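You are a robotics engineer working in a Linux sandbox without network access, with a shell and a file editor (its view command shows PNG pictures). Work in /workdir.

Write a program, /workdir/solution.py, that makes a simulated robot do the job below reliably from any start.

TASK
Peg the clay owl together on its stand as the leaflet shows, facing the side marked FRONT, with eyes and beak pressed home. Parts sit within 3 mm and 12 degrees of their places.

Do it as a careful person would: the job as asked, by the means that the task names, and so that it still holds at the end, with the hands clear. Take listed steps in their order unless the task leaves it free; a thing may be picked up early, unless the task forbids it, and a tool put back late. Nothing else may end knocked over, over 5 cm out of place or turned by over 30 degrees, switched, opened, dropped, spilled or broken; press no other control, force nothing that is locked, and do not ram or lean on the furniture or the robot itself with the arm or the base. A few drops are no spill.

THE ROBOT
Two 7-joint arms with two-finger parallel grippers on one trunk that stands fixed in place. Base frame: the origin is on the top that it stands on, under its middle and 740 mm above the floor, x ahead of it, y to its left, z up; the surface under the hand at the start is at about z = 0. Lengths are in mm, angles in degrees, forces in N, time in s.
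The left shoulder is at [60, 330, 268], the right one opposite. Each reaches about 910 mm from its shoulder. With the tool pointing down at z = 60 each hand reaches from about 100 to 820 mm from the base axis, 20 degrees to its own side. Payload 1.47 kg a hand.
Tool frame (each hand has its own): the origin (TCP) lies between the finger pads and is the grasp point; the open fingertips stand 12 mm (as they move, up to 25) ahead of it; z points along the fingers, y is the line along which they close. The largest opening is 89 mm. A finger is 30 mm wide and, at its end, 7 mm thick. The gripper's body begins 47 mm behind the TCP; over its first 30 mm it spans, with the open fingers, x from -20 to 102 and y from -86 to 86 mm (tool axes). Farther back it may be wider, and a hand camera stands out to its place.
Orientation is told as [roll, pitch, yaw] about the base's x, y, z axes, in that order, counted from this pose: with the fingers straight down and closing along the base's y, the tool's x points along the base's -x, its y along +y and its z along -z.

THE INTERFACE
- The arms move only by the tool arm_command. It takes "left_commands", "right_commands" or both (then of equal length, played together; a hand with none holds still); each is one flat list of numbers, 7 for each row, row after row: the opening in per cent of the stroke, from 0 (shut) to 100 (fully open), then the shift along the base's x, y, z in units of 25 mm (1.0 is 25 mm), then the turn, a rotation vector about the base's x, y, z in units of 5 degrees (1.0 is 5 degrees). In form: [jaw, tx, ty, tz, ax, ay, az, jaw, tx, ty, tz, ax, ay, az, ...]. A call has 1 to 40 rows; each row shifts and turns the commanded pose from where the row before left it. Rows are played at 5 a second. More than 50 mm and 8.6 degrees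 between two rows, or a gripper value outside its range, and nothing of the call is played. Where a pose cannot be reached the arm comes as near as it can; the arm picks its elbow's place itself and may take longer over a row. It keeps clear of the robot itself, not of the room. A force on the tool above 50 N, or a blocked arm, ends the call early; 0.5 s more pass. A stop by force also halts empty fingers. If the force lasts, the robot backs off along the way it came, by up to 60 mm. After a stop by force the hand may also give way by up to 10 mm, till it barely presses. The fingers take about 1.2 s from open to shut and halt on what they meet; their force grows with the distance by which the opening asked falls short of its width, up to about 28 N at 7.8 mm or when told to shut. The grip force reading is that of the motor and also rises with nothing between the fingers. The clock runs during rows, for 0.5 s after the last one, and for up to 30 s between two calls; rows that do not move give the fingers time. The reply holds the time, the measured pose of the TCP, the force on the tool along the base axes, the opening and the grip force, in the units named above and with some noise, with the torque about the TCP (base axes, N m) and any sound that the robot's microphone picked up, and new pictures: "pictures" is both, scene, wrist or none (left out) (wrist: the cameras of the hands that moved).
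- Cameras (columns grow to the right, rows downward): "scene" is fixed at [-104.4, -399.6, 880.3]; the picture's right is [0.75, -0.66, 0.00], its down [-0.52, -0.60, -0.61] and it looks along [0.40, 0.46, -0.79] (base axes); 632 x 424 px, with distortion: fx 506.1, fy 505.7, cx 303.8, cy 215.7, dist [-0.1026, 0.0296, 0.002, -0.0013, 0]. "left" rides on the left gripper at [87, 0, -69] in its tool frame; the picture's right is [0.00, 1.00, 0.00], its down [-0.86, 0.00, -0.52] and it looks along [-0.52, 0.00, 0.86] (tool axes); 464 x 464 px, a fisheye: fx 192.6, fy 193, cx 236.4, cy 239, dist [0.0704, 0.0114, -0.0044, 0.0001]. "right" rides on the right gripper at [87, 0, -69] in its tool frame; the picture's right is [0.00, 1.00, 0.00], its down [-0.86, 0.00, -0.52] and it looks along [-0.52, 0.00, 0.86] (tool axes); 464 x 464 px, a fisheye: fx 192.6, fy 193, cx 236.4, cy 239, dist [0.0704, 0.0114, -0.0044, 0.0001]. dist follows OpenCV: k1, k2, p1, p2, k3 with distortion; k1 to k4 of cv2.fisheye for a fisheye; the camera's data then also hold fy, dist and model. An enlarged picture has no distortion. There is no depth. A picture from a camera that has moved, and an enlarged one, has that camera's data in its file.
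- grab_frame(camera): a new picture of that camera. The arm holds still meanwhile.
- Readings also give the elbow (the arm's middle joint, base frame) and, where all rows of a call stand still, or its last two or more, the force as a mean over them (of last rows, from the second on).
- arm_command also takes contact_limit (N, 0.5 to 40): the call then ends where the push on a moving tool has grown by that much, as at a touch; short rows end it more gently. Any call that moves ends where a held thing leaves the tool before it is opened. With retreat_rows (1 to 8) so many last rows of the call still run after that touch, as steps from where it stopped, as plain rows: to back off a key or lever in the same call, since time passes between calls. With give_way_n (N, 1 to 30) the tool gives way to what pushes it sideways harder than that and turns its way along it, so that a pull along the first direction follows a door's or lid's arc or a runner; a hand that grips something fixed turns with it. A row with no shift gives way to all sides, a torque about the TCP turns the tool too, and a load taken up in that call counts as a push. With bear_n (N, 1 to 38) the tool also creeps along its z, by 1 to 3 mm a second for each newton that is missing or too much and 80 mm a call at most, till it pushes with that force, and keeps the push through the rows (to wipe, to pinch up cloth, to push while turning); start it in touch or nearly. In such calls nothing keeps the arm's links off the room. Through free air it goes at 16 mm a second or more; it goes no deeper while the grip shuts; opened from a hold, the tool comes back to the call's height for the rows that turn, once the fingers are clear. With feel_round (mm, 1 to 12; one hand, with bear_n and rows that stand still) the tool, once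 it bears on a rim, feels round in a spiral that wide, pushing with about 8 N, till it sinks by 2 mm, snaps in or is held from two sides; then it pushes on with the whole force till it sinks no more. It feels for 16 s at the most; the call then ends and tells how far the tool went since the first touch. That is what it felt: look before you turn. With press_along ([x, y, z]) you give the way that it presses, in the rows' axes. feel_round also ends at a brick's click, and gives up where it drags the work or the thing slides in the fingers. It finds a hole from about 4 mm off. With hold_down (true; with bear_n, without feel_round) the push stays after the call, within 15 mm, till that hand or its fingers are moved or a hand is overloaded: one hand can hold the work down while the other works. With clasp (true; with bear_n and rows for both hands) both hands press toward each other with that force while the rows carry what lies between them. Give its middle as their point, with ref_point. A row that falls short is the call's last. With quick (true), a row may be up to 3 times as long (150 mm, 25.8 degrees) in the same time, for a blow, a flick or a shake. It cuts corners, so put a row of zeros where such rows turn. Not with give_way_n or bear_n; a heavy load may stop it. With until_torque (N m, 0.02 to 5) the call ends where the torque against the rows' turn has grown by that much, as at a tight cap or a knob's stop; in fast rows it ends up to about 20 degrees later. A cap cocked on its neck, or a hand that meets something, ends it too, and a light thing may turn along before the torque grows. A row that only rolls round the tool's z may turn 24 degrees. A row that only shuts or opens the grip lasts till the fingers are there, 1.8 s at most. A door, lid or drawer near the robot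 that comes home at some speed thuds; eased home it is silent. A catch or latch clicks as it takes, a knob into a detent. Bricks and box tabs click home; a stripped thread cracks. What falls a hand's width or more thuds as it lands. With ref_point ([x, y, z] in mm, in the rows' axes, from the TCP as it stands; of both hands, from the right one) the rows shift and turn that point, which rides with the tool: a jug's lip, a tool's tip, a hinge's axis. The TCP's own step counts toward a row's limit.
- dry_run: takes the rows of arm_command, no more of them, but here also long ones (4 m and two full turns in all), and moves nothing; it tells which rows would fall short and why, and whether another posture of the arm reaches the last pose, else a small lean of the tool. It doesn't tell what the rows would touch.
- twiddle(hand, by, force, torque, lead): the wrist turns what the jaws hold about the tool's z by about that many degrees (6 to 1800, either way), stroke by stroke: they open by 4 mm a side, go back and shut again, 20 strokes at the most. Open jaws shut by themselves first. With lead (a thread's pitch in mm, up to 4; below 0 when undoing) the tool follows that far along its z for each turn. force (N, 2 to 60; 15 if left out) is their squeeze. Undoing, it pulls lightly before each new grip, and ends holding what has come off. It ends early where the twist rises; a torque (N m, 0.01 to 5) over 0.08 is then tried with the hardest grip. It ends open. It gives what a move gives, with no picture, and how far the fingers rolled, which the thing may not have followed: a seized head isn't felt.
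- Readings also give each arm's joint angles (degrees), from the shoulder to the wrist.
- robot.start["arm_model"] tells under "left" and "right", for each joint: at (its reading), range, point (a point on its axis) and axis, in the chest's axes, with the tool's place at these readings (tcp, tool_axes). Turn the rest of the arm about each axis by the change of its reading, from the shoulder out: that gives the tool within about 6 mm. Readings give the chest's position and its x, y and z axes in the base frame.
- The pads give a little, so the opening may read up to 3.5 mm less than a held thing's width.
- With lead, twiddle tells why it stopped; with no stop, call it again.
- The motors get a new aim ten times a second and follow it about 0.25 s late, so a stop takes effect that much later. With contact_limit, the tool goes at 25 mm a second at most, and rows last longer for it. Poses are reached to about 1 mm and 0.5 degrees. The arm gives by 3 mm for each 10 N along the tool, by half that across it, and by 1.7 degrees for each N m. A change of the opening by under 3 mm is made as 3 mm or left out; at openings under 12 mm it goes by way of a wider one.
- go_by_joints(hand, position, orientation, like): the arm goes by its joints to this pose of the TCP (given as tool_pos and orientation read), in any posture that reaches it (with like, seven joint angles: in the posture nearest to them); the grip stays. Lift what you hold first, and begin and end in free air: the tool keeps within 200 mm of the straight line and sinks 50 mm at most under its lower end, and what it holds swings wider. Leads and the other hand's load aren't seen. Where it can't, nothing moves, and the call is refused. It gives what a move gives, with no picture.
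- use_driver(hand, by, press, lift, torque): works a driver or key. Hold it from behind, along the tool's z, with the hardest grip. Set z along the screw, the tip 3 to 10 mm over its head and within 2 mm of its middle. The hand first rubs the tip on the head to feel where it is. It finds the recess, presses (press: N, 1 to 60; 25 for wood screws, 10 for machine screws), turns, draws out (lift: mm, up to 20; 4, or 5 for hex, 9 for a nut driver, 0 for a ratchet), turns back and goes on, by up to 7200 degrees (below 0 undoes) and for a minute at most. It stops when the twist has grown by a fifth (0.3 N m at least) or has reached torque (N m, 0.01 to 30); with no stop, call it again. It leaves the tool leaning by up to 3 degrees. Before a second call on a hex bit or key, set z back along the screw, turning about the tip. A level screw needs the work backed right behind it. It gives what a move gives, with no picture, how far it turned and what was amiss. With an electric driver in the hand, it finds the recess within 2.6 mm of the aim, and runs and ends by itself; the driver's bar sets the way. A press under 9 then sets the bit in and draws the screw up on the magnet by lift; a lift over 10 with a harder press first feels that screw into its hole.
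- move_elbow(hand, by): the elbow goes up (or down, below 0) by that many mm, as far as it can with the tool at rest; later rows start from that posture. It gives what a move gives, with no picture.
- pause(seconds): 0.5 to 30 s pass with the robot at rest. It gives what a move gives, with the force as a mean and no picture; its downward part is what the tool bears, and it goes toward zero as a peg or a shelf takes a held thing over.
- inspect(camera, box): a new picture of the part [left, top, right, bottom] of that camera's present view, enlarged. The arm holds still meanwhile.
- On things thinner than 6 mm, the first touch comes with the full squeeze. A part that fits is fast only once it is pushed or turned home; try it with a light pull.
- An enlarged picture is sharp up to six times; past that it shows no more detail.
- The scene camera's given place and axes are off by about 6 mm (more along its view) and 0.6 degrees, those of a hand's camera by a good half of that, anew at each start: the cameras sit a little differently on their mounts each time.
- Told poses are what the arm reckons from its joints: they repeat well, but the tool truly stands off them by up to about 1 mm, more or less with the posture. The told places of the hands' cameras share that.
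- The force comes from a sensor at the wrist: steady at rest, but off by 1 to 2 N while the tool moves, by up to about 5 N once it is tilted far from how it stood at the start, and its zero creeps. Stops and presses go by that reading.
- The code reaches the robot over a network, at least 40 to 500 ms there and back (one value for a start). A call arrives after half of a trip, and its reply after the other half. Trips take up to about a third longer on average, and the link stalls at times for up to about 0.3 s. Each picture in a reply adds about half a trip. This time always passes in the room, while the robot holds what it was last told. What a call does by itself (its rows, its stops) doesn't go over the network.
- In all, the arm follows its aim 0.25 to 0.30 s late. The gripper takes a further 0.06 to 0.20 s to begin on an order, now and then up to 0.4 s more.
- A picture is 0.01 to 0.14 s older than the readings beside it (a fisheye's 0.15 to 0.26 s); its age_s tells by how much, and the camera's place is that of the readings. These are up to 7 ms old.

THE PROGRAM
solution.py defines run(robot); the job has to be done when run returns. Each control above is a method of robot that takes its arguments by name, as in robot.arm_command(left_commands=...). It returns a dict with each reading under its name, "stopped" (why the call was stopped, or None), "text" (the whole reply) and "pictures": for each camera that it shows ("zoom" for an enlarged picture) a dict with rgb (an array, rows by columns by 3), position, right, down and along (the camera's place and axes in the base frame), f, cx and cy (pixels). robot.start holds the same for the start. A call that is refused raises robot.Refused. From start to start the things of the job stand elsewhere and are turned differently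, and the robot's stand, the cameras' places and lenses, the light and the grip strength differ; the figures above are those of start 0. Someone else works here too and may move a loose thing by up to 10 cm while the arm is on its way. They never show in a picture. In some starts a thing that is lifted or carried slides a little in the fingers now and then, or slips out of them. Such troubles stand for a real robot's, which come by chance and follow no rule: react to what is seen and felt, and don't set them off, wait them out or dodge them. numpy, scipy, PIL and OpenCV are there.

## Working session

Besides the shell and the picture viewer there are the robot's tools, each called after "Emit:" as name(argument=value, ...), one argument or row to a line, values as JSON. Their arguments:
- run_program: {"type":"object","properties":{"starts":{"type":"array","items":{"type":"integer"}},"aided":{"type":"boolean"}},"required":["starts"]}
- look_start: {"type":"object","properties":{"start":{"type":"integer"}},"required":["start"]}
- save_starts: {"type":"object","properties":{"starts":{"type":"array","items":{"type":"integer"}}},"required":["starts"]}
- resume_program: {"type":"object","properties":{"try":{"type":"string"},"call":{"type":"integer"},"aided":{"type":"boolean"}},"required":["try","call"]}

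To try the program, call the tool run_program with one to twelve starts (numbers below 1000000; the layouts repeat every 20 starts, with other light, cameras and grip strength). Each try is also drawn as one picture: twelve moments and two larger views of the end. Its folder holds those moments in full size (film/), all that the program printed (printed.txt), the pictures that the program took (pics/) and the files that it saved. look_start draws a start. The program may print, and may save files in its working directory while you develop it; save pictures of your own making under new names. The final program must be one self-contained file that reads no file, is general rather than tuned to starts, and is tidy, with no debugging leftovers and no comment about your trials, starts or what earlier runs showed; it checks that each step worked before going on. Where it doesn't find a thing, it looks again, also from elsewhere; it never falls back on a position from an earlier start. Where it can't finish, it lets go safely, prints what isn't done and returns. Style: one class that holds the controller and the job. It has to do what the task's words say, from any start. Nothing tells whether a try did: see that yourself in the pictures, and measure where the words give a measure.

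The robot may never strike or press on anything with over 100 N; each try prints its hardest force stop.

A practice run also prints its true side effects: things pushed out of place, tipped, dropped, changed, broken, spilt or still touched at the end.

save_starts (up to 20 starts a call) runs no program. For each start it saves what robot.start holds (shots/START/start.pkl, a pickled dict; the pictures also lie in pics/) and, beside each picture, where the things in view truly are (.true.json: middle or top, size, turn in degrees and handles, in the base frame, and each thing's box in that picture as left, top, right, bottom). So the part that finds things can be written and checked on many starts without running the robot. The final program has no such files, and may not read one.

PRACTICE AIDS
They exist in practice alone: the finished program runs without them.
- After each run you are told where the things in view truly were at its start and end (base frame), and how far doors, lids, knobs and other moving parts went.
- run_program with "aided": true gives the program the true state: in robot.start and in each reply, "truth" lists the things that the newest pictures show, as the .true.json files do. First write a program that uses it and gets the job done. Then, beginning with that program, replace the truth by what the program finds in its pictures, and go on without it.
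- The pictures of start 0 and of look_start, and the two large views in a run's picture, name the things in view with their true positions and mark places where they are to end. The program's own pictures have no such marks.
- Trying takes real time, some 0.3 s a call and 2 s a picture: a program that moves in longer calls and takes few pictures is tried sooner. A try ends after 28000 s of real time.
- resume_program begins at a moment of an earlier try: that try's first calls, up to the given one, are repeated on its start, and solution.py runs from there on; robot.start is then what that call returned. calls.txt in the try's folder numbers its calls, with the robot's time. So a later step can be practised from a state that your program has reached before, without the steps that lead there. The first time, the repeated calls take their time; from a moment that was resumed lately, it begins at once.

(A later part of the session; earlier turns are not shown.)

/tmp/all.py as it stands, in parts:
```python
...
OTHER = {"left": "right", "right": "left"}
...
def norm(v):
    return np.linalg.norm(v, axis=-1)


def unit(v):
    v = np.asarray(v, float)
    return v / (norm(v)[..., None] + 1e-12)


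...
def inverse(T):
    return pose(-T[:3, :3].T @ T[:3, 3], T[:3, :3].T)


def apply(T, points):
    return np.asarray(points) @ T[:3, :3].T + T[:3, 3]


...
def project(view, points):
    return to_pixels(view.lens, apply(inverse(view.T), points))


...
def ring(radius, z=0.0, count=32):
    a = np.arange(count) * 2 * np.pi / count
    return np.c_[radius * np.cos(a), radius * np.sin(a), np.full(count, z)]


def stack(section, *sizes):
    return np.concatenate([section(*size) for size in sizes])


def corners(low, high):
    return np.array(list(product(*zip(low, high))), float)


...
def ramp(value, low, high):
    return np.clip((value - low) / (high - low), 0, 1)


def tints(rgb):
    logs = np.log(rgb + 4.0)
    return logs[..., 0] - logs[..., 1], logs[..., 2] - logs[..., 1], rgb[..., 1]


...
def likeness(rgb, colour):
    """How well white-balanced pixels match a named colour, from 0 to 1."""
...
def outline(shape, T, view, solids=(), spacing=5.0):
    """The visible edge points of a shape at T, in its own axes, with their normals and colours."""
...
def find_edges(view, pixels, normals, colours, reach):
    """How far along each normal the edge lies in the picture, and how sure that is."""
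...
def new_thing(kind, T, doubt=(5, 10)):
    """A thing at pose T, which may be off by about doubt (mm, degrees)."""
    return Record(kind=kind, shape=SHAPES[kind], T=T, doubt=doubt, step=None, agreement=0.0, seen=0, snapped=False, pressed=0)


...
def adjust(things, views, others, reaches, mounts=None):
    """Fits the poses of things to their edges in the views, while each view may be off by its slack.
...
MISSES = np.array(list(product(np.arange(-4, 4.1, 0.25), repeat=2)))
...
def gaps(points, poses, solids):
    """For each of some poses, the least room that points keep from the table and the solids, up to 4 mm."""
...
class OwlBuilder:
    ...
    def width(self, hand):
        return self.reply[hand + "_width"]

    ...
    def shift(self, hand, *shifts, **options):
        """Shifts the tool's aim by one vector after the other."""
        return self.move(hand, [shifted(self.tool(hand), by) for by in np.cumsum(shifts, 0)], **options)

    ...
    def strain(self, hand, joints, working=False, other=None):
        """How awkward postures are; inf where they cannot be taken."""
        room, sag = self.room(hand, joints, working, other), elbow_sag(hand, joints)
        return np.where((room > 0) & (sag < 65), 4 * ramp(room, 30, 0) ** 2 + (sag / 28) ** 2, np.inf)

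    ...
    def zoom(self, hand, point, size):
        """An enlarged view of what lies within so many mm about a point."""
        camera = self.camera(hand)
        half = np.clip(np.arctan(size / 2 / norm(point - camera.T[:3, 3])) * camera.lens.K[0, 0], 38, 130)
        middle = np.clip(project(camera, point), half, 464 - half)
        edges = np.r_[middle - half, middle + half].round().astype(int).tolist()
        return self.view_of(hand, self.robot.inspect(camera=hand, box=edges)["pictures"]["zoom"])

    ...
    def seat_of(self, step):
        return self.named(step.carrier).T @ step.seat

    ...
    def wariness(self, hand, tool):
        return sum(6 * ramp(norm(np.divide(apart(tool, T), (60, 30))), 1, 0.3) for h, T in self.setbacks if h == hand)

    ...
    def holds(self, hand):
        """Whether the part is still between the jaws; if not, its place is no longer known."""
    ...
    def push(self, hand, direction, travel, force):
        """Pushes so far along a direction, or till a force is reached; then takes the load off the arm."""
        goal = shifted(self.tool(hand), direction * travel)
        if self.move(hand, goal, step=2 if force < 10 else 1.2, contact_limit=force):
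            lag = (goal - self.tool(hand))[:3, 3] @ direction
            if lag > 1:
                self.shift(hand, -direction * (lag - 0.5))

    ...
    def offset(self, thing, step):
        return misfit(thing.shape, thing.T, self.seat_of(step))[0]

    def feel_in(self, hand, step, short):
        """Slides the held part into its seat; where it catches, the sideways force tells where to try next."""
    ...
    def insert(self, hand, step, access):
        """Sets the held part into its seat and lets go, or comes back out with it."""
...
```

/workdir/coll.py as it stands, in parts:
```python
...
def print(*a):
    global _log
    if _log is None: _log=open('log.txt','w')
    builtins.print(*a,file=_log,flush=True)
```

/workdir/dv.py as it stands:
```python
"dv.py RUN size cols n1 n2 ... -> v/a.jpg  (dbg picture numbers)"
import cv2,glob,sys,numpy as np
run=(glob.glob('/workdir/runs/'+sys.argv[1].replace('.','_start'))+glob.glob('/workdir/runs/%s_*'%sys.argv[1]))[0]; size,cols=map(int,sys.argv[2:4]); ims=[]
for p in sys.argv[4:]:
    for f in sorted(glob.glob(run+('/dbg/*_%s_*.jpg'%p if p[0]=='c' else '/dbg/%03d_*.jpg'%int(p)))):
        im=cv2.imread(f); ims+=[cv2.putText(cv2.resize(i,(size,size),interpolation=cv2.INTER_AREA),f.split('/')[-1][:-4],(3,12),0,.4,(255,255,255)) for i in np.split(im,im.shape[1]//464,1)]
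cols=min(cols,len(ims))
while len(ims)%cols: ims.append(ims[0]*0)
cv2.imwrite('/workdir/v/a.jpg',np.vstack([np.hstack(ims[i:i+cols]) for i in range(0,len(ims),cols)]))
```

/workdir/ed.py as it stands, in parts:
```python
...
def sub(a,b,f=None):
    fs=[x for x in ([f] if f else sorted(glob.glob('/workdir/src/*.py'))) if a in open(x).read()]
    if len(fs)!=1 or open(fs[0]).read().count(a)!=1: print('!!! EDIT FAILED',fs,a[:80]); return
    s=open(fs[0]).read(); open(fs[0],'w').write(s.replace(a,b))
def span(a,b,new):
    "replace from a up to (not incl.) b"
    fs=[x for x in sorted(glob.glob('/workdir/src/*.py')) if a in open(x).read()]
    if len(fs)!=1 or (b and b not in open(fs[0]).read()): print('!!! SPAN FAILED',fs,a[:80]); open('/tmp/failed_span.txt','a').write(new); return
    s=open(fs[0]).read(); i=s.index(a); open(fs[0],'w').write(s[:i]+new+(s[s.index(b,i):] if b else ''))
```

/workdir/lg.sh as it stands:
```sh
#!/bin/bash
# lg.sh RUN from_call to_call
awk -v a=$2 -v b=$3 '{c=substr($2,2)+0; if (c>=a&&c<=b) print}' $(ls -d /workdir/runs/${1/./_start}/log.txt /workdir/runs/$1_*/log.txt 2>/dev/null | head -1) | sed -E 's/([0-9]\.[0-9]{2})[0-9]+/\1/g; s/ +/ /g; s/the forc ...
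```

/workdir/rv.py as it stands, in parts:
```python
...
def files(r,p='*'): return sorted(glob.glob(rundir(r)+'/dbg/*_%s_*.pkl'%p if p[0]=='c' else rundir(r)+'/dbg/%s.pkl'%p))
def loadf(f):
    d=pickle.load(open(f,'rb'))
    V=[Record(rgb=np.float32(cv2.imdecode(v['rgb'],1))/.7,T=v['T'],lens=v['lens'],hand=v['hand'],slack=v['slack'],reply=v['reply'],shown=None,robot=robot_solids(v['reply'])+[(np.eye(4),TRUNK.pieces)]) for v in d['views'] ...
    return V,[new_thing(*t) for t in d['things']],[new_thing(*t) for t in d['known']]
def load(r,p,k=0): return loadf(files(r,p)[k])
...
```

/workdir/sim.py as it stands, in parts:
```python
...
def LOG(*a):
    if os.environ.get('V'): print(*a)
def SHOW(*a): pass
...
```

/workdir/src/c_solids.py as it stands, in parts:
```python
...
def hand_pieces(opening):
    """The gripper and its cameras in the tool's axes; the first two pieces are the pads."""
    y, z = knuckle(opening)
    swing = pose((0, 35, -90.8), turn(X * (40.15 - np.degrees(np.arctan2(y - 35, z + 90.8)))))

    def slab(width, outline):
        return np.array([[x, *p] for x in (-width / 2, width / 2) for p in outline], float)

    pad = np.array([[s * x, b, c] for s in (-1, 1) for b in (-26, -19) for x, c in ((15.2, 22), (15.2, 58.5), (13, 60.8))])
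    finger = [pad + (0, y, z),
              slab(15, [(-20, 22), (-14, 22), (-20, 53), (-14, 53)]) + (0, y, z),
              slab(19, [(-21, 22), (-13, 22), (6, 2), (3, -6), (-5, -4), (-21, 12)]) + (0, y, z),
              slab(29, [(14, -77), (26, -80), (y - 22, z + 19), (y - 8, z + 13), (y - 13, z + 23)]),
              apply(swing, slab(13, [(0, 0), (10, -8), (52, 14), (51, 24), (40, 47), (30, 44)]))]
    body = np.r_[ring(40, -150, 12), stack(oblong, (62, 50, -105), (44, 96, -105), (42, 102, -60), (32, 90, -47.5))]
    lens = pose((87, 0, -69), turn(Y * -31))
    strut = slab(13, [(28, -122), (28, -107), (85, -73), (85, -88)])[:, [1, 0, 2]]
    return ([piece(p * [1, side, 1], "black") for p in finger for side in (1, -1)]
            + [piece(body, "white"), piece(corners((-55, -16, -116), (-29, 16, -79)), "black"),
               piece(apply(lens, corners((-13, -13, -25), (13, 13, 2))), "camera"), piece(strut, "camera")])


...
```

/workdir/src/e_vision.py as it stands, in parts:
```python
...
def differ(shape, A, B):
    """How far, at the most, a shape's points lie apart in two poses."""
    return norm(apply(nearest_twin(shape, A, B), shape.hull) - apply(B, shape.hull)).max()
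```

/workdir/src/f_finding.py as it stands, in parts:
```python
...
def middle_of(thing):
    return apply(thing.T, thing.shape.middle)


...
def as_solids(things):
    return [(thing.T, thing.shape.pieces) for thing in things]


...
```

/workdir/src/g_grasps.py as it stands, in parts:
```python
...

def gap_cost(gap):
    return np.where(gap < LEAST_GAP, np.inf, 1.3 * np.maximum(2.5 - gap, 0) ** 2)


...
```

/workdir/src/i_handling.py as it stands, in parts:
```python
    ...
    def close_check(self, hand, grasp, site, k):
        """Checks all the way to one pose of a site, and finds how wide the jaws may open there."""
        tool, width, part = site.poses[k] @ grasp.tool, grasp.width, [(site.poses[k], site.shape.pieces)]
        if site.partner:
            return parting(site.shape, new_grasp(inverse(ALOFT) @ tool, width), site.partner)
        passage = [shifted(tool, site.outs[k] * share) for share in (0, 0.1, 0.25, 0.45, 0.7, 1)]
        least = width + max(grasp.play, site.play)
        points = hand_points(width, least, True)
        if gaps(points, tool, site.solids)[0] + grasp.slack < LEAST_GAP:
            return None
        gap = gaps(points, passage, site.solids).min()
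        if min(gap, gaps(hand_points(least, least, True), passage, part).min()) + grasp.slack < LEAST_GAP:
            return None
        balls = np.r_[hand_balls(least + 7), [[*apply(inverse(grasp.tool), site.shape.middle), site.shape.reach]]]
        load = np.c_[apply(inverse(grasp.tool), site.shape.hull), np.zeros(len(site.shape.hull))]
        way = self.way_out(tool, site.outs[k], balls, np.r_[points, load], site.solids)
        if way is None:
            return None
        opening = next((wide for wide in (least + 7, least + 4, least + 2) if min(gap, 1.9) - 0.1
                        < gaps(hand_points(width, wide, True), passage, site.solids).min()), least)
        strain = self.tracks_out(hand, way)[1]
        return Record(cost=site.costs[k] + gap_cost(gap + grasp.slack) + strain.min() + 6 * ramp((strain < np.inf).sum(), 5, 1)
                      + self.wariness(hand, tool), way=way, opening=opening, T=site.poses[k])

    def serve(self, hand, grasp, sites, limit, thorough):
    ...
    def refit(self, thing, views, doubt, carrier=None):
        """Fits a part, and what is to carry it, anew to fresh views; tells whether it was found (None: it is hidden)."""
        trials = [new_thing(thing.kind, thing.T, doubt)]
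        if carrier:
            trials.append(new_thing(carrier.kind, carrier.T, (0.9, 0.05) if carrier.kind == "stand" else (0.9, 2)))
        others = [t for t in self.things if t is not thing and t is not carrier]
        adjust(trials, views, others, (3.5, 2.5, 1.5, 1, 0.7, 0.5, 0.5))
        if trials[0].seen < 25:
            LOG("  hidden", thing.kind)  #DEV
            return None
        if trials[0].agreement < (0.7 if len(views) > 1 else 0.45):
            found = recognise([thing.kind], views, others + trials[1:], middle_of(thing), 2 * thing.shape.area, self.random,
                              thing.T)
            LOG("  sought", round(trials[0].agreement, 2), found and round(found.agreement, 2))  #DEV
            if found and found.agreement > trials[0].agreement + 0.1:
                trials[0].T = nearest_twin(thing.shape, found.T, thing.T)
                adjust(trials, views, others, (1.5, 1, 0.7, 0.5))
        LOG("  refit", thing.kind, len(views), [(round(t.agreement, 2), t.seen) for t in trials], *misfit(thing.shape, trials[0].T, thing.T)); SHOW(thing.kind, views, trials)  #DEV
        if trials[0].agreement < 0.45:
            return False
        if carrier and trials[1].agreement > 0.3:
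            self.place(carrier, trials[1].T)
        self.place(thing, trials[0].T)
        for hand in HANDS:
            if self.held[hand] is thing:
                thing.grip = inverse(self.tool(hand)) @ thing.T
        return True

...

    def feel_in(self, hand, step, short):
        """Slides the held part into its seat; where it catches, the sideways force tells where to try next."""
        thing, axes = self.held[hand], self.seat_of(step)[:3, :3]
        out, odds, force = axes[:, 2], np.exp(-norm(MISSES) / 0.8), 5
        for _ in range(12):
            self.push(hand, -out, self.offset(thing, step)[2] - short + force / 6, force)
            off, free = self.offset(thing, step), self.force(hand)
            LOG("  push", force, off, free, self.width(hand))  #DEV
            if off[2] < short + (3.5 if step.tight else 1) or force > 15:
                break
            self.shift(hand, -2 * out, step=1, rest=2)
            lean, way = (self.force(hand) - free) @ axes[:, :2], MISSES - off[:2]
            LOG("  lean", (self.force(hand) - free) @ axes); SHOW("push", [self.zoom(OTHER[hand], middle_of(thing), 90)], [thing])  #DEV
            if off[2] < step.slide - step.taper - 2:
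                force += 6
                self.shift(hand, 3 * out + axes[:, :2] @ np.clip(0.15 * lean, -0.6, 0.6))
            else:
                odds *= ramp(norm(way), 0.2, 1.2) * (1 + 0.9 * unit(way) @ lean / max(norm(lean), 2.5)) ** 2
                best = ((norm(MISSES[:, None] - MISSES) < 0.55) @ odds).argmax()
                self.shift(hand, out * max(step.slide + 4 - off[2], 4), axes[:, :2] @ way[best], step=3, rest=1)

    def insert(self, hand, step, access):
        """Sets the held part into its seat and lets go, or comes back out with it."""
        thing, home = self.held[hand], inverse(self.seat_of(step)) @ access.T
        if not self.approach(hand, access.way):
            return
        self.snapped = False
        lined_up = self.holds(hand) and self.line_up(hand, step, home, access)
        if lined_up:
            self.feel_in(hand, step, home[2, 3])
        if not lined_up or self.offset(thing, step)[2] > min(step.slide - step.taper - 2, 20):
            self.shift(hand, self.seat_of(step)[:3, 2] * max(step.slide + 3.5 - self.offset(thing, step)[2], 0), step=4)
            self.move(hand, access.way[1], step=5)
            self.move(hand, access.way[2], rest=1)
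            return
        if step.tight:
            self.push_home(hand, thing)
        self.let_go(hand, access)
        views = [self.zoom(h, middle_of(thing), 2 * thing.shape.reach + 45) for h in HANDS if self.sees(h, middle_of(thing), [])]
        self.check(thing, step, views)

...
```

```bash
cd /workdir && ./lg.sh 016.2 632 660 200; ./lg.sh 016.2 785 935 190 | grep -v -E "examine .* grey|spots"; python3 dv.py 016.2 330 5 c643 c792 c822 c844 c849 c887
```

```text
1036 c632 refit head 2 [(0.99, 506), (0.98, 63)] [-0.28 -0.14 -0.07] 0.25
1036 c632 SEATED head [0.23 0.05 0.13] 0.31
1036 c632 ==== STEP 7 eye clock 1160.6
1043 c632 PLAN eye right direct 8.1 [ 206.89 -457.79 7.74] tilts [3.0, 79.0] origin [-15.1 -0. 24.83] 21
1060 c642 refit eye 1 [(1.0, 189)] [0.11 0.57 0.51] 0.31
1061 c643 down [0.29 0.57 0.43] [0.2, -0.1, -0.4]
1063 c644 width 20.8 [0.1, -0.1, -0.3] 27.9
1065 c647 refit eye 1 [(0.85, 204)] [-0.39 0.02 -0.33] 0.94
1066 c647 deliver right (0.4, array([ 0.66, -0.01, -0.76])) None
1071 c647 no route right 120 15
1090 c650 SOUND heard 'thud'
1090 c650 STOP stopped in row 6 (right hand): the held thing left the tool; the commanded pose is now the
1096 c651 QERR right [-118. -6. 135. 136. 123. -58. -8.] [-120. 0. 129. 139. 52. -47. -36.] [ 8. -0. -8. -0. -0. -0. 0.] 32.77
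1105 c657 LOST eye 0.0
1105 c657 forget eye
1385 c785 refit eye 2 [(0.99, 122), (0.99, 456)] [-0.38 -0.55 0.61] 0.93
1385 c785 SEATED eye [ 0.07 -0.03 0.47] 0.45
1385 c785 ==== STEP 9 beak clock 1559.6
1387 c785 PLAN beak left direct 11.2 [ 250.79 -325.3 25.47] tilts [30.0, 60.0] origin [-17.35 -0. 25.64] 13
1396 c792 sought 0.37 0.64
1396 c792 refit beak 1 [(0.64, 58)] [-0.26 2.21 1.23] 15.33
1397 c794 forget beak
1424 c815 examine [ 251.11 -331.18 10. ] brown 182 2 ('beak', 0.98, array([ 250.69, -325. , 25.24]), 0, 9.8)
1426 c815 PLAN beak left direct 11.2 [ 250.69 -325. 25.24] tilts [30.0, 60.0] origin [-17.35 -0. 25.64] 13
1435 c821 sought 0.41 0.71
1435 c821 refit beak 1 [(0.67, 60)] [-2.33 1.58 -0.36] 20.22
1436 c823 forget beak
1459 c843 examine [ 250.49 -326.57 20.93] orange 166 2 ('beak', 1.0, array([ 250.45, -324.96, 24.93]), 0, 9.5)
1461 c843 PLAN beak left direct 11.3 [ 250.45 -324.96 24.93] tilts [30.0, 60.0] origin [-17.35 -0. 25.64] 13
1470 c849 refit beak 1 [(0.48, 63)] [0.52 0.03 0.01] 0.00
1472 c850 down [ 0.02 0.18 -0.41] [-1.4, 0.2, -0.4]
1473 c851 width 13.2 [-1.3, -0.2, -0.2] 28.0
1476 c854 sought 0.25 0.67
1476 c854 refit beak 1 [(0.69, 51)] [0.81 0.21 2.04] 15.75
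1482 c854 deliver left None None
1490 c854 lay [21, 20, 20, 21]
1510 c862 forget beak
1531 c882 examine [472.09 354.87 2.66] orange 123 2 ('beak', 0.92, array([468.91, 355.58, 5.75]), 93, -1.0)
1541 c882 PLAN beak left pass 28.8 [468.91 355.58 6.56] tilts [3.0, 90.0] origin [-17.2 -0. 19.55] 4
1548 c888 refit beak 1 [(0.94, 113)] [-0.15 0.08 0.32] 0.24
1550 c889 down [ 0.73 -0.6 -0.51] [-1.1, -0.2, -0.6]
1551 c890 width 4.0 [-1.0, -0.2, -0.5] 25.1
1552 c892 STOP stopped in row 4 (left hand): the held thing left the tool; the commanded pose is now the 
1552 c892 LOST beak 0.0
1552 c892 forget beak
1552 c892 forget beak
1565 c904 examine [485.85 329.19 2.09] orange 128 2 ('beak', 0.96, array([482.58, 329.05, 6.65]), 93, -0.1)
1571 c904 PLAN beak left pass 28.5 [482.58 329.05 6.72] tilts [3.0, 90.0] origin [17.2 0. 19.55] 4
1579 c910 refit beak 1 [(0.98, 144)] [-0.03 -0.01 -0.16] 0.22
1580 c911 down [ 0.34 -0.08 0.12] [-0.9, -0.2, -0.4]
1581 c912 width 4.0 [-0.8, -0.2, -0.2] 25.5
1584 c915 refit beak 1 [(0.98, 105)] [-0.39 0.05 -0.19] 0.61
1612 c915 deliver left None ('PASS', 19.0)
1644 c924 refit beak 2 [(0.98, 165)] [0.11 0.04 0.11] 0.16
1646 c925 down [-0.54 -0.11 0.64] [-0.2, -0.4, -1.8]
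1647 c926 width 12.8 [-0.3, -0.1, -1.7] 28.1
1652 c930 sought 0.42 0.69
1652 c930 refit beak 1 [(0.67, 57)] [-0.96 -0.59 2.09] 7.61
1652 c930 deliver right (5.7, array([ 0.67, 0.03, -0.74])) None
```

View /workdir/v/a.jpg

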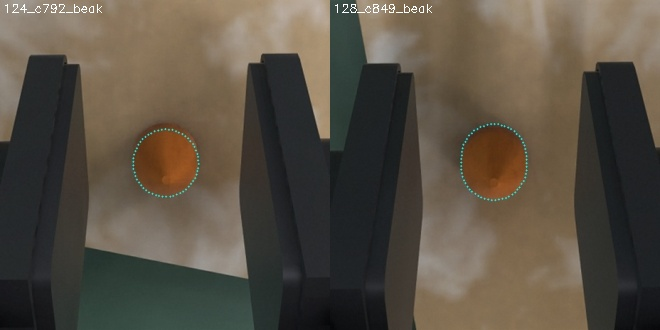

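```bash
cd /workdir && sed -n 1,224p src/e_vision.py
```

```text
# ---------------------------------------------------------------- seeing

TABLE_TINT = np.array([-0.27, -0.11])  # log of red and of blue over green, where the grey clay has none


def ramp(value, low, high):
    return np.clip((value - low) / (high - low), 0, 1)


def tints(rgb):
    logs = np.log(rgb + 4.0)
    return logs[..., 0] - logs[..., 1], logs[..., 2] - logs[..., 1], rgb[..., 1]


def white_balance(rgb):
    """Gains that give the green top, which fills much of a first picture, its proper colour."""
    red, blue, light = tints(cv2.blur(np.float32(rgb), (5, 5)))
    lit = (light > 40) & (blue < 0.02)
    top = lit & (red < np.percentile(red[lit], 15) + 0.08)
    return np.exp([TABLE_TINT[0] - np.median(red[top]), 0, TABLE_TINT[1] - np.median(blue[top])]) * 110 / np.median(light[top])


def likeness(rgb, colour):
    """How well white-balanced pixels match a named colour, from 0 to 1."""
    red, blue, light = tints(rgb)
    if colour == "green":
        return ramp(red, -0.09, -0.17) * ramp(blue, 0.14, 0.06)
    if colour == "brown":
        return ramp(red, 0.22, 0.34) * ramp(blue + red, -0.25, -0.1)
    if colour == "orange":
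        return ramp(red, 0.24, 0.38) * ramp(blue + red, 0.0, -0.12)
    if colour == "red":
        return ramp(red, 0.22, 0.34)
    if colour == "wood":
        return ramp(red, -0.08, -0.01) * ramp(red, 0.32, 0.22) * ramp(blue, -0.03, -0.11)
    if colour == "grey":
        return ramp(red, -0.15, -0.08) * ramp(red, 0.2, 0.12) * ramp(blue, -0.2, -0.1) * ramp(light, 20, 36)
    return ramp(light, 62, 42) * ramp(np.abs(red), 0.2, 0.12)


def sample(image, pixels):
    pixels = np.asarray(pixels, np.float32)
    return cv2.remap(image, pixels[..., 0], pixels[..., 1], cv2.INTER_LINEAR, borderMode=cv2.BORDER_REPLICATE)


def rim_points(points, pixels, spacing):
    """Evenly spaced points on the outline of a convex piece, and their outward normals in the picture."""
    hull = cv2.convexHull(pixels.astype(np.float32), returnPoints=False)[:, 0]
    after = np.roll(hull, -1)
    sides = pixels[after] - pixels[hull]
    ends = np.cumsum(norm(sides))
    count = int(np.clip(ends[-1] / spacing, 10, 160))
    along = (np.arange(count) + 0.5) * ends[-1] / count
    i = np.searchsorted(ends, along)
    share = ((ends[i] - along) / (norm(sides[i]) + 1e-9))[:, None]
    return share * points[hull[i]] + (1 - share) * points[after[i]], unit(sides[i][:, ::-1] * [1, -1])


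def hidden(eye, points, solids, grown=0.4, slack=1.0):
    """Which points the solids, a list of (pose, pieces), hide from the eye."""
    out = np.zeros(len(points), bool)
    length = norm(points - eye)
    for T, pieces in solids:
        into = inverse(T)
        start, ends = apply(into, eye), apply(into, points)
        ways = (ends - start) / length[:, None]
        for part in pieces:
            to = part.middle - start
            if part.colour == "camera" and norm(to) < 70:
                continue
            along = np.clip(ways @ to, 0, length)
            near = ~out & (to @ to - along * (2 * (ways @ to) - along) < (part.reach + grown) ** 2)
            if near.any():
                out[near] = ray_span(part, start, ends[near], grown) < 1 - slack / length[near]
    return out


def outline(shape, T, view, solids=(), spacing=5.0):
    """The visible edge points of a shape at T, in its own axes, with their normals and colours."""
    into = inverse(view.T) @ T
    eye = inverse(into)[:3, 3]
    found = [(np.zeros((0, shape.pieces[0].points.shape[1])), np.zeros((0, 2)), np.zeros(0, "U6"))]
    for part in shape.pieces + shape.marks:
        if part.colour is None or part.colour == "dark" and unit(eye - part.middle) @ part.normal < 0.2:
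            continue
        pixels = to_pixels(view.lens, apply(into, part.points[:, :3]))
        points, normals = rim_points(part.points, pixels, spacing / (2 if part.colour in ("dark", "wood") else 1))
        keep = np.ones(len(points), bool)
        for other in shape.pieces:
            if part.colour == "dark":
                lifted = points[:, :3] + part.normal * 1.5
                if piece_distance(other, part.middle) > 0.5:
                    keep &= ray_span(other, eye, lifted, 1.0) > 1
            elif other is not part:
                keep &= ray_span(other, eye, points[:, :3]) > (1e6 if other.colour == part.colour else 1)
        found.append((points[keep], normals[keep], np.full(keep.sum(), part.colour, "U6")))
    points, normals, colours = map(np.concatenate, zip(*found))
    pixels = to_pixels(view.lens, apply(into, points[:, :3]))
    keep = ((pixels > 4) & (pixels < np.array(view.rgb.shape[1::-1]) - 5)).all(1)
    keep[keep] = ~hidden(view.T[:3, 3], apply(T, points[keep, :3]), solids)
    return points[keep], normals[keep], colours[keep]


def find_edges(view, pixels, normals, colours, reach):
    """How far along each normal the edge lies in the picture, and how sure that is."""
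    steps = np.arange(-reach - 4, reach + 5)
    lines = pixels[:, None] + steps[:, None] * normals[:, None]
    beside = (normals[:, ::-1] * [1, -1])[:, None]
    profile = sum(sample(view.rgb, lines + k * beside) for k in (-1, 0, 1)) / 3
    wide = (profile[:, :-1] + profile[:, 1:]) / 2
    inner, outer = wide[:, :-7], wide[:, 7:]
    slope = norm(profile[:, 2:] - profile[:, :-2])
    peak = slope[:, 3:-3]
    score = np.zeros_like(peak)
    for colour in set(colours):
        k = colours == colour
        if colour == "dark":
            score[k] = ramp(np.log((outer[k, :, 1] + 8) / (profile[k, 2:-6, 1] + 8)), 0.15, 0.6)
        else:
            score[k] = likeness(inner[k], colour) * (1 - 0.7 * likeness(outer[k], colour))
    score *= (peak >= slope[:, 2:-4]) & (peak >= slope[:, 4:-2])
    score *= ramp(peak, 5, 20) * np.sqrt(peak / (peak.max(1, keepdims=True) + 1e-6))
    best = (score * np.exp(-0.7 * (steps[4:-4] / reach) ** 2)).argmax(1)
    rows = np.arange(len(best))
    a, b, c = (slope[rows, best + k] for k in (2, 3, 4))
    return steps[best + 4] + np.clip((c - a) / (4 * b - 2 * a - 2 * c + 1e-6), -0.5, 0.5), score[rows, best]


def pixel_pull(view, points, normals):
    """Pixels of points in a view without distortion, and how each moves along its normal as its point moves."""
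    local = apply(inverse(view.T), points)
    a = np.c_[normals, -(normals * local[:, :2]).sum(1) / local[:, 2]] * (view.lens.K[0, 0] / local[:, 2:])
    return to_pixels(view.lens, local), a @ view.T[:3, :3].T


SIGHTS = all_round(300)
ATTITUDES = np.array([turn_onto(d, Z) for d in all_round(70)])
ATTITUDES = (axis_turns(2, np.radians(np.arange(0, 360, 24)))[:, None] @ ATTITUDES).reshape(-1, 3, 3)


def silhouettes(shape, count=28):
    """For each of SIGHTS, points and normals of the outline of a shape's clay, in its own axes."""
    clay = [p.points for p in shape.pieces if p.colour != "wood"]
    every = np.concatenate(clay)
    out = []
    for sight in SIGHTS:
        axes = turn_onto(Z, sight)[:, :2]
        scale = 90 / shape.reach
        image = np.zeros((200, 200), np.uint8)
        for points in clay:
            flat = (points - shape.middle) @ axes * scale + 100
            cv2.fillConvexPoly(image, cv2.convexHull(flat.round().astype(np.int32)), 1)
        line = max(cv2.findContours(image, cv2.RETR_EXTERNAL, cv2.CHAIN_APPROX_NONE)[0], key=len)[:, 0]
        i = np.arange(count) * len(line) // count
        normals = unit((line[(i + 4) % len(line)] - line[i - 4])[:, ::-1] * [-1, 1])
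        flat = (line[i] - 100) / scale
        depth = ((every - shape.middle) @ sight)[cKDTree((every - shape.middle) @ axes).query(flat)[1]]
        out.append([flat @ axes.T + depth[:, None] * sight, normals @ axes.T])
    return np.array(out, np.float32)


def edge_map(view, colour, solids=()):
    """Per pixel: signed distance to the rim of what has this colour, its direction, and whether bare table shows."""
    smooth = cv2.GaussianBlur(view.rgb, (0, 0), 1.0)
    alike = [(T, pieces) for T, pieces in solids if pieces[0].colour == colour]
    mask = ((likeness(smooth, colour) > 0.5) & ~covered(view, alike, 0.3)).astype(np.uint8)
    if colour == "grey":
        mask = cv2.morphologyEx(mask, cv2.MORPH_OPEN, np.ones((5, 5), np.uint8))
        cv2.drawContours(mask, cv2.findContours(mask, cv2.RETR_EXTERNAL, cv2.CHAIN_APPROX_SIMPLE)[0], -1, 1, -1)
        mask &= likeness(smooth, "green") < 0.5
    distance = (np.minimum(cv2.distanceTransform(1 - mask, cv2.DIST_L2, 5), 500)
                - np.minimum(cv2.distanceTransform(mask, cv2.DIST_L2, 5), 500))
    slope = unit(np.dstack(np.gradient(cv2.GaussianBlur(distance, (0, 0), 2.0))[::-1]))
    return np.dstack([distance, slope, likeness(smooth, "green")]).astype(np.float32)


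def likely_poses(shape, views, maps, middles, attitudes, keep=6):
    """Fits many first guesses to the coloured patches in the views; gives the best distinct poses."""
    if shape.silhouettes is None:
        shape.silhouettes = silhouettes(shape)
    R, t = np.float32(attitudes), np.float32(middles)
    for soft, share in ((6, 1), (5, 1), (4, 0.5), (3, 1), (3, 0.5), (2, 1), (1.5, 0.5), (1, 1), (1, 1), (1, 1)):
        H = np.tile(np.diag([0.3] * 3 + [0.004 * shape.reach ** 2 * 20] * 3), (len(R), 1, 1))
        G, cost = np.zeros((len(R), 6, 1)), np.zeros(len(R))
        for view, edges in zip(views, maps):
            eye = view.T[:3, 3]
            which = (np.einsum("nij,ni->nj", R, eye - t) @ SIGHTS.T).argmax(1)
            arms, normals = np.moveaxis(shape.silhouettes[which] @ R.transpose(0, 2, 1)[:, None], 1, 0)
            seen = sample(edges, project(view, arms + t[:, None]))
            miss = seen[..., 0] * (((t - eye) @ view.T[:3, 2]) / view.lens.K[0, 0])[:, None]
            agree = ramp((seen[..., 1:3] * unit(normals @ view.T[:3, :2])).sum(-1), 0.3, 0.8)
            bare = seen[..., 3] * (miss > 0)
            cost += (np.minimum(np.abs(miss) + 1.5 * (1 - agree), 1.5) + bare * np.minimum(miss, 4)).mean(1)
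            weight = agree * (1 / (1 + (miss / soft) ** 2) + 0.5 * bare / (1 + np.abs(miss) / soft))
            J = np.concatenate([normals, np.cross(arms, normals)], -1)
            Jt = (J * weight[..., None]).transpose(0, 2, 1)
            H += Jt @ J
            G -= Jt @ miss[..., None]
        step = np.linalg.solve(H, G)[..., 0]
        order = np.argsort(cost)[:max(int(share * len(R)), min(len(R), 60))]
        R = np.float32(Rotation.from_rotvec(step[order, 3:]).as_matrix() @ R[order])
        t, cost = np.float32(t + step[:, :3])[order], cost[order] / len(views)
    best = []
    for Rk, tk, ck in zip(Rotation.from_matrix(R).as_matrix(), t, cost):
        T = pose(tk - Rk @ shape.middle, Rk)
        if ck < cost[0] + 0.35 and all(differ(shape, T, B) > 4 for _, B in best):
            best.append((ck, T))
        if len(best) == keep:
            break
    return best


def nearest_twin(shape, T, to):
    """Of the poses that look the same as T, the one that is turned most like another."""
    if shape.twins == 0:
        return pose(T[:3, 3], turn_onto(to[:3, 2], T[:3, 2]) @ to[:3, :3])
    return min((T @ spin(Z * 360 * k / shape.twins) for k in range(shape.twins)), key=lambda A: apart(A, to)[1])


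def differ(shape, A, B):
    """How far, at the most, a shape's points lie apart in two poses."""
    return norm(apply(nearest_twin(shape, A, B), shape.hull) - apply(B, shape.hull)).max()
```

```bash
cd /workdir && grep -n "^def adjust" -A75 src/f_finding.py; cat > t33.py <<'E'
from rv import *
V,T,K=load('016.2','c849'); v=V[0]; t=T[0]
c=project(v,middle_of(t)); print(c, norm(middle_of(t)-v.T[:3,3])/v.lens.K[0,0])
for dx in range(0,56,4):
    p=cv2.blur(v.rgb,(3,3))[int(c[1]),int(c[0])-dx]; q=cv2.blur(v.rgb,(3,3))[int(c[1]),int(c[0])+dx]
    print(dx,p.round(),np.round(tints(p)[:2],2),likeness(p,'orange').round(1),'|',q.round(),np.round(tints(q)[:2],2),likeness(q,'orange').round(1))
E
python3 t33.py
```

```text
52:def adjust(things, views, others, reaches, mounts=None):
53-    """Fits the poses of things to their edges in the views, while each view may be off by its slack.
54-
55-    With mounts, the places of the cameras on the hands are fitted too.  Sets each thing's agreement."""
56-    views = [Record(**vars(view)) for view in views]
57-    doubts = [t.doubt for t in things] + [v.slack for v in views] + [(4, 0.5) if mounts else (1e-4, 1e-4)] * 2
58-    stiffness = np.concatenate([np.repeat(d, 6 // len(d)) for d in doubts]) ** -2.0
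59-    moved = np.zeros(len(stiffness))
60-    for reach in reaches:
61-        H, G = np.diag(stiffness), -stiffness * moved
62-        for i, thing in enumerate(things):
63-            solids = as_solids(t for t in things + others if t is not thing)
64-            met, detail = [np.zeros(0, bool)], [np.zeros(0, bool)]
65-            for j, view in enumerate(views):
66-                terms = edge_terms(thing, view, solids + view.robot, reach)
67-                if terms:
68-                    on_thing, on_view = (np.c_[terms.pull, np.radians(np.cross(terms.points - centre, terms.pull))]
69-                                         for centre in (thing.T[:3, 3], view.T[:3, 3]))
70-                    J = np.zeros((len(on_view), len(doubts), 6))
71-                    J[:, i], J[:, len(things) + j] = on_thing, -on_view
72-                    J[:, HANDS.index(view.hand) - 2] = (-on_view.reshape(-1, 3) @ view.T[:3, :3]).reshape(-1, 6)
73-                    J = J.reshape(len(J), -1)
74-                    rim = terms.weight * ~terms.detail
75-                    share = J.T @ rim / (rim.sum() + (OUTLINE_SWELL * terms.scale) ** -2)
76-                    H += J.T @ (J * terms.weight[:, None]) - np.outer(share, rim @ J)
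77-                    G += J.T @ (terms.weight * terms.miss) - share * (rim @ terms.miss)
78-                    met.append(terms.met)
79-                    detail.append(terms.detail)
80-            met, detail = np.concatenate(met), np.concatenate(detail)
81-            worth = np.where(detail, min(4, 0.5 * (~detail).sum() / max(detail.sum(), 1) + 0.2), 1)
82-            thing.agreement, thing.seen = (met * worth).sum() / max(worth.sum(), 1), len(met)
83-        step = np.linalg.solve(H, G)
84-        moved += step
85-        step = step.reshape(-1, 6)
86-        for item, by in zip(things + views, step):
87-            item.T = nudged(item.T, by)
88-        for hand, by in zip(HANDS, step[-2:]) if mounts else ():
89-            mounts[hand] = mounts[hand] @ nudged(np.eye(4), by)
90-            for view in views:
91-                if view.hand == hand:
92-                    view.T = view.T @ nudged(np.eye(4), by)
93-
94-
95-def covered(view, solids, grown):
96-    """The pixels of a view that show the given solids, or come close to them."""
97-    height, width = view.rgb.shape[:2]
98-    grid = np.dstack(np.meshgrid(np.arange(1.5, width, 4), np.arange(1.5, height, 4)))
99-    points = view.T[:3, 3] + 2000 * rays(view, grid)
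100-    mask = hidden(view.T[:3, 3], points, solids, grown).reshape(grid.shape[:2])
101-    return cv2.resize(mask.astype(np.float32), None, fx=4, fy=4)[:height, :width] > 0.2
102-
103-
104-def from_above(view, z=0.0):
105-    """A view turned straight down, so that the plane at height z appears as a map."""
106-    eye = view.T[:3, 3]
107-    f = (eye[2] - z) / MAP_STEP
108-    cx, cy = (eye[:2] - MAP_CORNER) * [1, -1] / MAP_STEP
109-    grid = np.dstack(np.meshgrid(*map(np.arange, MAP_SIZE))) * [MAP_STEP, -MAP_STEP] + MAP_CORNER
110-    pixels = project(view, np.dstack([grid, np.full(grid.shape[:2], z)]))
111-    if view.shown is None:
112-        view.shown = np.uint8(~covered(view, view.robot, 8) & (view.rgb.max(-1) > 12))
113-        view.shown = cv2.erode(view.shown, np.ones((5, 5), np.uint8), borderValue=0)
114-    return Record(T=pose(eye, np.diag([1.0, -1, -1])), rgb=sample(view.rgb, pixels), shown=sample(view.shown, pixels) > 0,
115-                  lens=Record(K=np.array([[f, 0, cx], [0, f, cy], [0, 0, 1]]), model=None, dist=()), robot=[])
116-
117-
118-def table_edges(views):
119-    """The least and greatest x and y of the green top, and whether a wall stands at its left and its right."""
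120-    maps = [from_above(view) for view in views]
121-    shown = sum(m.shown.astype(int) for m in maps)
122-    green, grey = (sum(likeness(m.rgb, c) * m.shown for m in maps) > 0.6 * shown + 0.01 for c in ("green", "grey"))
123-    green = cv2.morphologyEx(green.astype(np.uint8), cv2.MORPH_OPEN, np.ones((9, 9), np.uint8))
124-    (top, bottom), (near, far) = (np.flatnonzero(green.sum(axis) > 50)[[0, -1]] for axis in (1, 0))
125-    walls = [grey[rows, near:far].sum() >= 0.5 * (shown[rows, near:far] > 0).sum()
126-             for rows in (slice(max(top - 40, 0), top), slice(bottom, bottom + 40))]
127-    return np.array([[near, bottom], [far, top]]) * [MAP_STEP, -MAP_STEP] + MAP_CORNER, walls
[230.03 225.61] 0.14969250709962448
0 [82. 46. 18.] [ 0.55 -0.83] 1.0 | [82. 46. 18.] [ 0.55 -0.83] 1.0
4 [83. 46. 19.] [ 0.56 -0.79] 1.0 | [84. 47. 19.] [ 0.54 -0.82] 1.0
8 [86. 49. 19.] [ 0.53 -0.85] 1.0 | [86. 48. 19.] [ 0.54 -0.84] 1.0
12 [92. 53. 21.] [ 0.52 -0.83] 1.0 | [85. 48. 19.] [ 0.55 -0.82] 1.0
16 [92. 54. 22.] [ 0.5  -0.82] 1.0 | [92. 50. 20.] [ 0.56 -0.82] 1.0
20 [90. 53. 21.] [ 0.51 -0.81] 1.0 | [96. 53. 20.] [ 0.56 -0.84] 1.0
24 [91. 54. 23.] [ 0.49 -0.78] 1.0 | [103.  57.  23.] [ 0.55 -0.8 ] 1.0
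28 [91. 54. 22.] [ 0.49 -0.79] 1.0 | [110.  62.  25.] [ 0.54 -0.81] 1.0
32 [96. 56. 25.] [ 0.51 -0.74] 1.0 | [112.  62.  26.] [ 0.56 -0.8 ] 1.0
36 [95. 56. 25.] [ 0.5  -0.73] 1.0 | [112.  62.  27.] [ 0.56 -0.76] 1.0
40 [97. 57. 27.] [ 0.5  -0.67] 1.0 | [112.  63.  28.] [ 0.55 -0.73] 1.0
44 [90. 55. 29.] [ 0.47 -0.57] 0.8 | [111.  64.  33.] [ 0.52 -0.61] 0.8
48 [67. 54. 43.] [ 0.2  -0.22] 0.0 | [90. 71. 54.] [ 0.23 -0.26] 0.0
52 [67. 57. 47.] [ 0.15 -0.2 ] 0.0 | [89. 72. 55.] [ 0.2  -0.26] 0.0
```

```bash
cd /workdir && grep -n "^def edge_terms" -A22 src/f_finding.py; cat > t33.py <<'E'
from rv import *
for r,c in (('016.2','c849'),('016.0','c463'),('016.3','c124')):
    V,T,K=load(r,c); v=V[-1]; t=T[0]
    P,N,C=outline(t.shape,t.T,v,v.robot+as_solids(k for k in K if k.kind!=t.kind))
    m,s=find_edges(v,project(v,apply(t.T,P[:,:3])),N,C,4)
    print(m.round(1),s.round(2))
E
python3 t33.py
```

```text
36:def edge_terms(thing, view, solids, reach):
37-    """The thing's edges in a view: points, their pull on the picture, how far off they lie, and weights."""
38-    points, normals, colours = outline(thing.shape, thing.T, view, solids)
39-    if not len(points):
40-        return None
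41-    points = apply(thing.T, points)
42-    scale = view.lens.K[0, 0] / ((points.mean(0) - view.T[:3, 3]) @ view.T[:3, 2])
43-    pixels, pull = pixel_pull(view, points, normals)
44-    reach = int(np.clip(reach * scale, 3, 45))
45-    miss, sure = find_edges(view, pixels, normals, colours, reach)
46-    detail = colours != thing.shape.colour
47-    return Record(points=points, pull=pull, miss=miss, detail=detail, scale=scale,
48-                  weight=sure * np.where(detail, 0.5, 0.15) / (1 + (4 * miss / reach) ** 2),
49-                  met=(sure > 0.08) & (np.abs(miss) < max(1.2, 0.3 * scale)))
50-
51-
52-def adjust(things, views, others, reaches, mounts=None):
53-    """Fits the poses of things to their edges in the views, while each view may be off by its slack.
54-
55-    With mounts, the places of the cameras on the hands are fitted too.  Sets each thing's agreement."""
56-    views = [Record(**vars(view)) for view in views]
57-    doubts = [t.doubt for t in things] + [v.slack for v in views] + [(4, 0.5) if mounts else (1e-4, 1e-4)] * 2
58-    stiffness = np.concatenate([np.repeat(d, 6 // len(d)) for d in doubts]) ** -2.0
[ 0.  -0.2 -0.1 -0.3  0.1 -0.1  0.1  0.1  0.1  0.  -0.1  0.3 -0.1  0.4 -3.7 -3.8 -3.5 -3.7 -4.5 -4.5 -3.6 -4.2  0.2  0.1  0.   0.2  0.   0.3  0.1  0.1  0.3  0.8  0.5  0.5  0.2 -2.9 -2.9 -3.5 -4.5
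 -4.5 -4.1 -4.2 -3.5 -3.6 -3.8 -4.2 -4.5 -4.3 -2.9 -3.5 -4.5 -4.5 -4.  -4.5 -3.5 -4.4 -3.8 -3.2 -0.3 -0.7 -0.7 -0.3 -0.3] [0.95 0.99 1.   0.81 0.66 0.57 0.43 0.41 0.52 0.47 0.38 0.46 0.21 0.07 0.   0.   0.   0.   0.   0.   0.   0.   0.08 0.61 0.8  0.59 0.69 1.   1.   0.86 0.79 0.94 0.32 0.45 0.15 0.14 0.05 0.   0.
 0.   0.09 0.02 0.   0.   0.01 0.01 0.   0.04 0.08 0.   0.   0.   0.05 0.01 0.   0.02 0.1  0.11 0.09 0.55 0.86 0.93 1.  ]
[-0.  -0.5 -0.2  0.1 -0.2 -0.1 -4.5  3.8  3.9 -3.8 -4.5  0.6 -4.5  0.6 -4.1 -3.2 -4.2  0.7  0.7  0.6  0.8  0.2  0.7  0.5  0.2  0.1  0.   0.3  0.3  0.4  0.1 -0.1 -0.   0.4 -0.1 -0.1 -0.6 -0.1 -1.1
 -0.8 -1.2 -3.7 -1.2 -4.5  2.4 -4.5  1.8 -1.8 -4.5 -4.3 -4.4 -1.8 -3.5 -3.5 -3.6 -2.9 -0.6 -0.5 -0.1  0.1  0.   0.1 -0. ] [1.   0.64 0.24 0.34 0.24 0.16 0.   0.   0.   0.   0.   0.06 0.   0.23 0.   0.   0.04 0.02 0.4  0.16 0.32 1.   0.83 1.   1.   1.   1.   1.   1.   1.   1.   1.   1.   0.92 0.72 0.83 0.87 0.47 0.28
 0.53 0.67 0.13 0.19 0.   0.04 0.   0.   0.05 0.   0.   0.   0.03 0.   0.   0.04 0.42 0.45 0.87 0.25 0.92 0.9  1.   1.  ]
[-0.5 -0.2 -0.9 -3.5 -4.5 -3.9 -4.5  2.3 -4.5 -4.1 -3.5 -4.2 -3.6 -4.1 -4.5 -3.9 -4.1 -3.5 -4.4  0.1 -4.2 -4.5 -4.5 -4.5 -1.1 -4.5  4.1  3.4  2.1 -1.1] [0.28 0.12 0.16 0.   0.   0.   0.   0.3  0.   0.   0.   0.   0.   0.   0.   0.   0.   0.   0.   0.57 0.   0.   0.   0.   0.19 0.   1.   1.   0.92 0.58]
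```

```bash
cd /workdir && cat > t34.py <<'E'
from rv import *
import collections,sys
src=open('src/e_vision.py').read(); a=src.index('def find_edges'); b=src.index('def pixel_pull')
res=collections.defaultdict(list)
G=adjust.__globals__
cases=[]
for s in (0,2,3,4,10,11):
    for f in files('016.%d'%s):
        kind=f.split('_')[-1][:-4]
        if kind in('beak','foot','tuft','wing','tail'):
            cases.append((f,kind))
for f,kind in cases[::2]:
    V,T,K=loadf(f); row=[]
    others=[k for k in K if not any(k.kind==t.kind and norm(k.T[:3,3]-t.T[:3,3])<12 for t in T)]
    base=None
    for k in (0,100,200):
        exec(src[a:b].replace('slope = norm(profile[:, 2:] - profile[:, :-2])','rich = np.dstack([profile, %d*tints(profile+10)[0]]); slope = norm(rich[:, 2:] - rich[:, :-2])'%k),G)
        tr=[new_thing(t.kind,t.T,(1,3) if i==0 else (.9,.05)) for i,t in enumerate(T)]
        adjust(tr,V,others,(2.5,1.5,1,.7,.5,.5))
        base=tr[0].T if base is None else base
        row+=[tr[0].agreement,differ(tr[0].shape,tr[0].T,base)]
    res[kind].append(row)
for k,r in res.items():
    r=np.array(r); print(k,len(r),'mean',r.mean(0).round(2),'low',np.percentile(r[:,::2],10,axis=0).round(2),'maxdiff',r[:,1::2].max(0).round(1))
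E
time python3 t34.py
```

```text
foot 57 mean [0.88 0.   0.89 0.05 0.89 0.1 ] low [0.71 0.71 0.71] maxdiff [0.  0.3 0.5]
tail 24 mean [0.96 0.   0.97 0.03 0.97 0.07] low [0.89 0.9  0.89] maxdiff [0.  0.1 0.2]
wing 41 mean [0.97 0.   0.97 0.05 0.97 0.07] low [0.95 0.95 0.93] maxdiff [0.  0.2 0.3]
beak 18 mean [0.81 0.   0.82 0.04 0.82 0.08] low [0.6  0.58 0.59] maxdiff [0.  0.2 0.3]
tuft 48 mean [0.95 0.   0.95 0.02 0.95 0.06] low [0.85 0.87 0.87] maxdiff [0.  0.2 0.3]
real	1m13.153s
user	1m12.999s
sys	0m0.100s
```

```bash
cd /workdir && cp -r src old/src_c && cat > e1.py <<'E'
from ed import *
sub('''    body = np.r_[ring(40, -150, 12), stack(oblong, (62, 50, -105), (44, 96, -105), (42, 102, -60), (32, 90, -47.5))]
''','''    body = np.r_[ring(40, -150, 12), stack(oblong, (62, 50, -105), (44, 96, -105), (42, 102, -60), (32, 90, -47.5)),
                 corners((0, -35, -105), (30, 35, -47))]
''')
sub('[(28, -122), (28, -107), (85, -73), (85, -88)]','[(28, -128), (28, -110), (85, -76), (85, -94)]')
sub('''def gap_cost(gap):''','''def sight_cost(tool, point, solids):
    """What it costs that something stands between a hand's camera and a point."""
    line = np.linspace((87, 0, -69), apply(inverse(tool), point), 30)[:25]
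    return 4 * ramp(gaps(np.c_[line, np.full(25, 5)], tool, solids)[0], 4, -2)


def gap_cost(gap):''')
sub('''        return Record(cost=site.costs[k] + gap_cost(gap + grasp.slack) + strain.min() + 6 * ramp((strain < np.inf).sum(), 5, 1)
                      + self.wariness(hand, tool), way=way, opening=opening, T=site.poses[k])
''','''        cost = (site.costs[k] + gap_cost(gap + grasp.slack) + strain.min() + 6 * ramp((strain < np.inf).sum(), 5, 1)
                + self.wariness(hand, tool) + sight_cost(passage[4], balls[-1, :3], site.solids))
        return Record(cost=cost, way=way, opening=opening, T=site.poses[k])
''')
sub('''    """What it costs that something stands between a hand's camera and a point."""
    line = np.linspace((87, 0, -69), apply(inverse(tool), point), 30)[:25]
''','''    """What it costs that something stands between a hand's camera and a point, given in the tool's axes."""
    line = np.linspace((87, 0, -69), point, 30)[:24]
''')
sub('np.full(25, 5)','np.full(24, 5)')
sub('''            if found and found.agreement > trials[0].agreement + 0.1:
''','''            if found and found.agreement > max(trials[0].agreement + 0.1, 0.45 if len(views) > 1 else 0.8):
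''')
sub('''        if trials[0].agreement < 0.45:
            return False
''','''        if trials[0].agreement < (0.45 if len(views) > 1 else 0.3):
            return False
''')
span('''    def feel_in(self''','''    def insert(self''','''    def feel_in(self, hand, step, short):
        """Slides the held part into its seat; where it catches, the sideways force tells where to try next."""
        thing, axes = self.held[hand], self.seat_of(step)[:3, :3]
        out, odds, force = axes[:, 2], np.exp(-norm(MISSES) / 0.8), 5
        for _ in range(9):
            self.push(hand, -out, self.offset(thing, step)[2] - short + force / 6, force)
            off, free = self.offset(thing, step), self.force(hand)
            LOG("  push", force, off, free, self.width(hand))  #DEV
            if off[2] < short + (3.5 if step.tight else 1) or force > 15 or not self.holds(hand):
                break
            self.shift(hand, -2 * out, step=1, rest=2, contact_limit=15)
            lean, way = (self.force(hand) - free) @ axes, MISSES - off[:2]
            LOG("  lean", lean, self.reply[hand + "_wrist_torque"]); SHOW("push", [self.zoom(OTHER[hand], middle_of(thing), 90)], [thing])  #DEV
            if self.offset(thing, step)[2] < off[2] - 1.5 and lean[2] < 1.2:
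                continue
            if off[2] < step.slide - step.taper - 2:
                force += 6
                back, aside = 3, np.clip(0.15 * lean[:2], -0.6, 0.6)
            else:
                odds *= ramp(norm(way), 0.2, 1.2) * (1 + 0.9 * unit(way) @ lean[:2] / max(norm(lean[:2]), 2.5)) ** 2
                back, aside = max(step.slide + 4 - off[2], 4), way[((norm(MISSES[:, None] - MISSES) < 0.55) @ odds).argmax()]
            self.shift(hand, back * out, axes[:, :2] @ aside, step=3, rest=1, contact_limit=15)

''')
E
PYTHONPATH=. python3 e1.py; cat ed.py; cat sims.sh; ./sims.sh o1 0 2 3 11; grep -E "STEP|PLAN|deliver|lay|NOSTAGE|Not done|pegged" o1*0* | head -30
```

```text
import glob
def sub(a,b,f=None):
    fs=[x for x in ([f] if f else sorted(glob.glob('/workdir/src/*.py'))) if a in open(x).read()]
    if len(fs)!=1 or open(fs[0]).read().count(a)!=1: print('!!! EDIT FAILED',fs,a[:80]); return
    s=open(fs[0]).read(); open(fs[0],'w').write(s.replace(a,b))
def span(a,b,new):
    "replace from a up to (not incl.) b"
    fs=[x for x in sorted(glob.glob('/workdir/src/*.py')) if a in open(x).read()]
    if len(fs)!=1 or (b and b not in open(fs[0]).read()): print('!!! SPAN FAILED',fs,a[:80]); open('/tmp/failed_span.txt','a').write(new); return
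    s=open(fs[0]).read(); i=s.index(a); open(fs[0],'w').write(s[:i]+new+(s[s.index(b,i):] if b else ''))
#!/bin/bash
# sims.sh out n... : offline sim on 2 cpus
o=$1; shift; printf '%s\n' "$@" | xargs -P2 -I{} sh -c "python3 sim.py {} 2>&1 | tail -4" > $ogrep: o1*0*: No such file or directory
```

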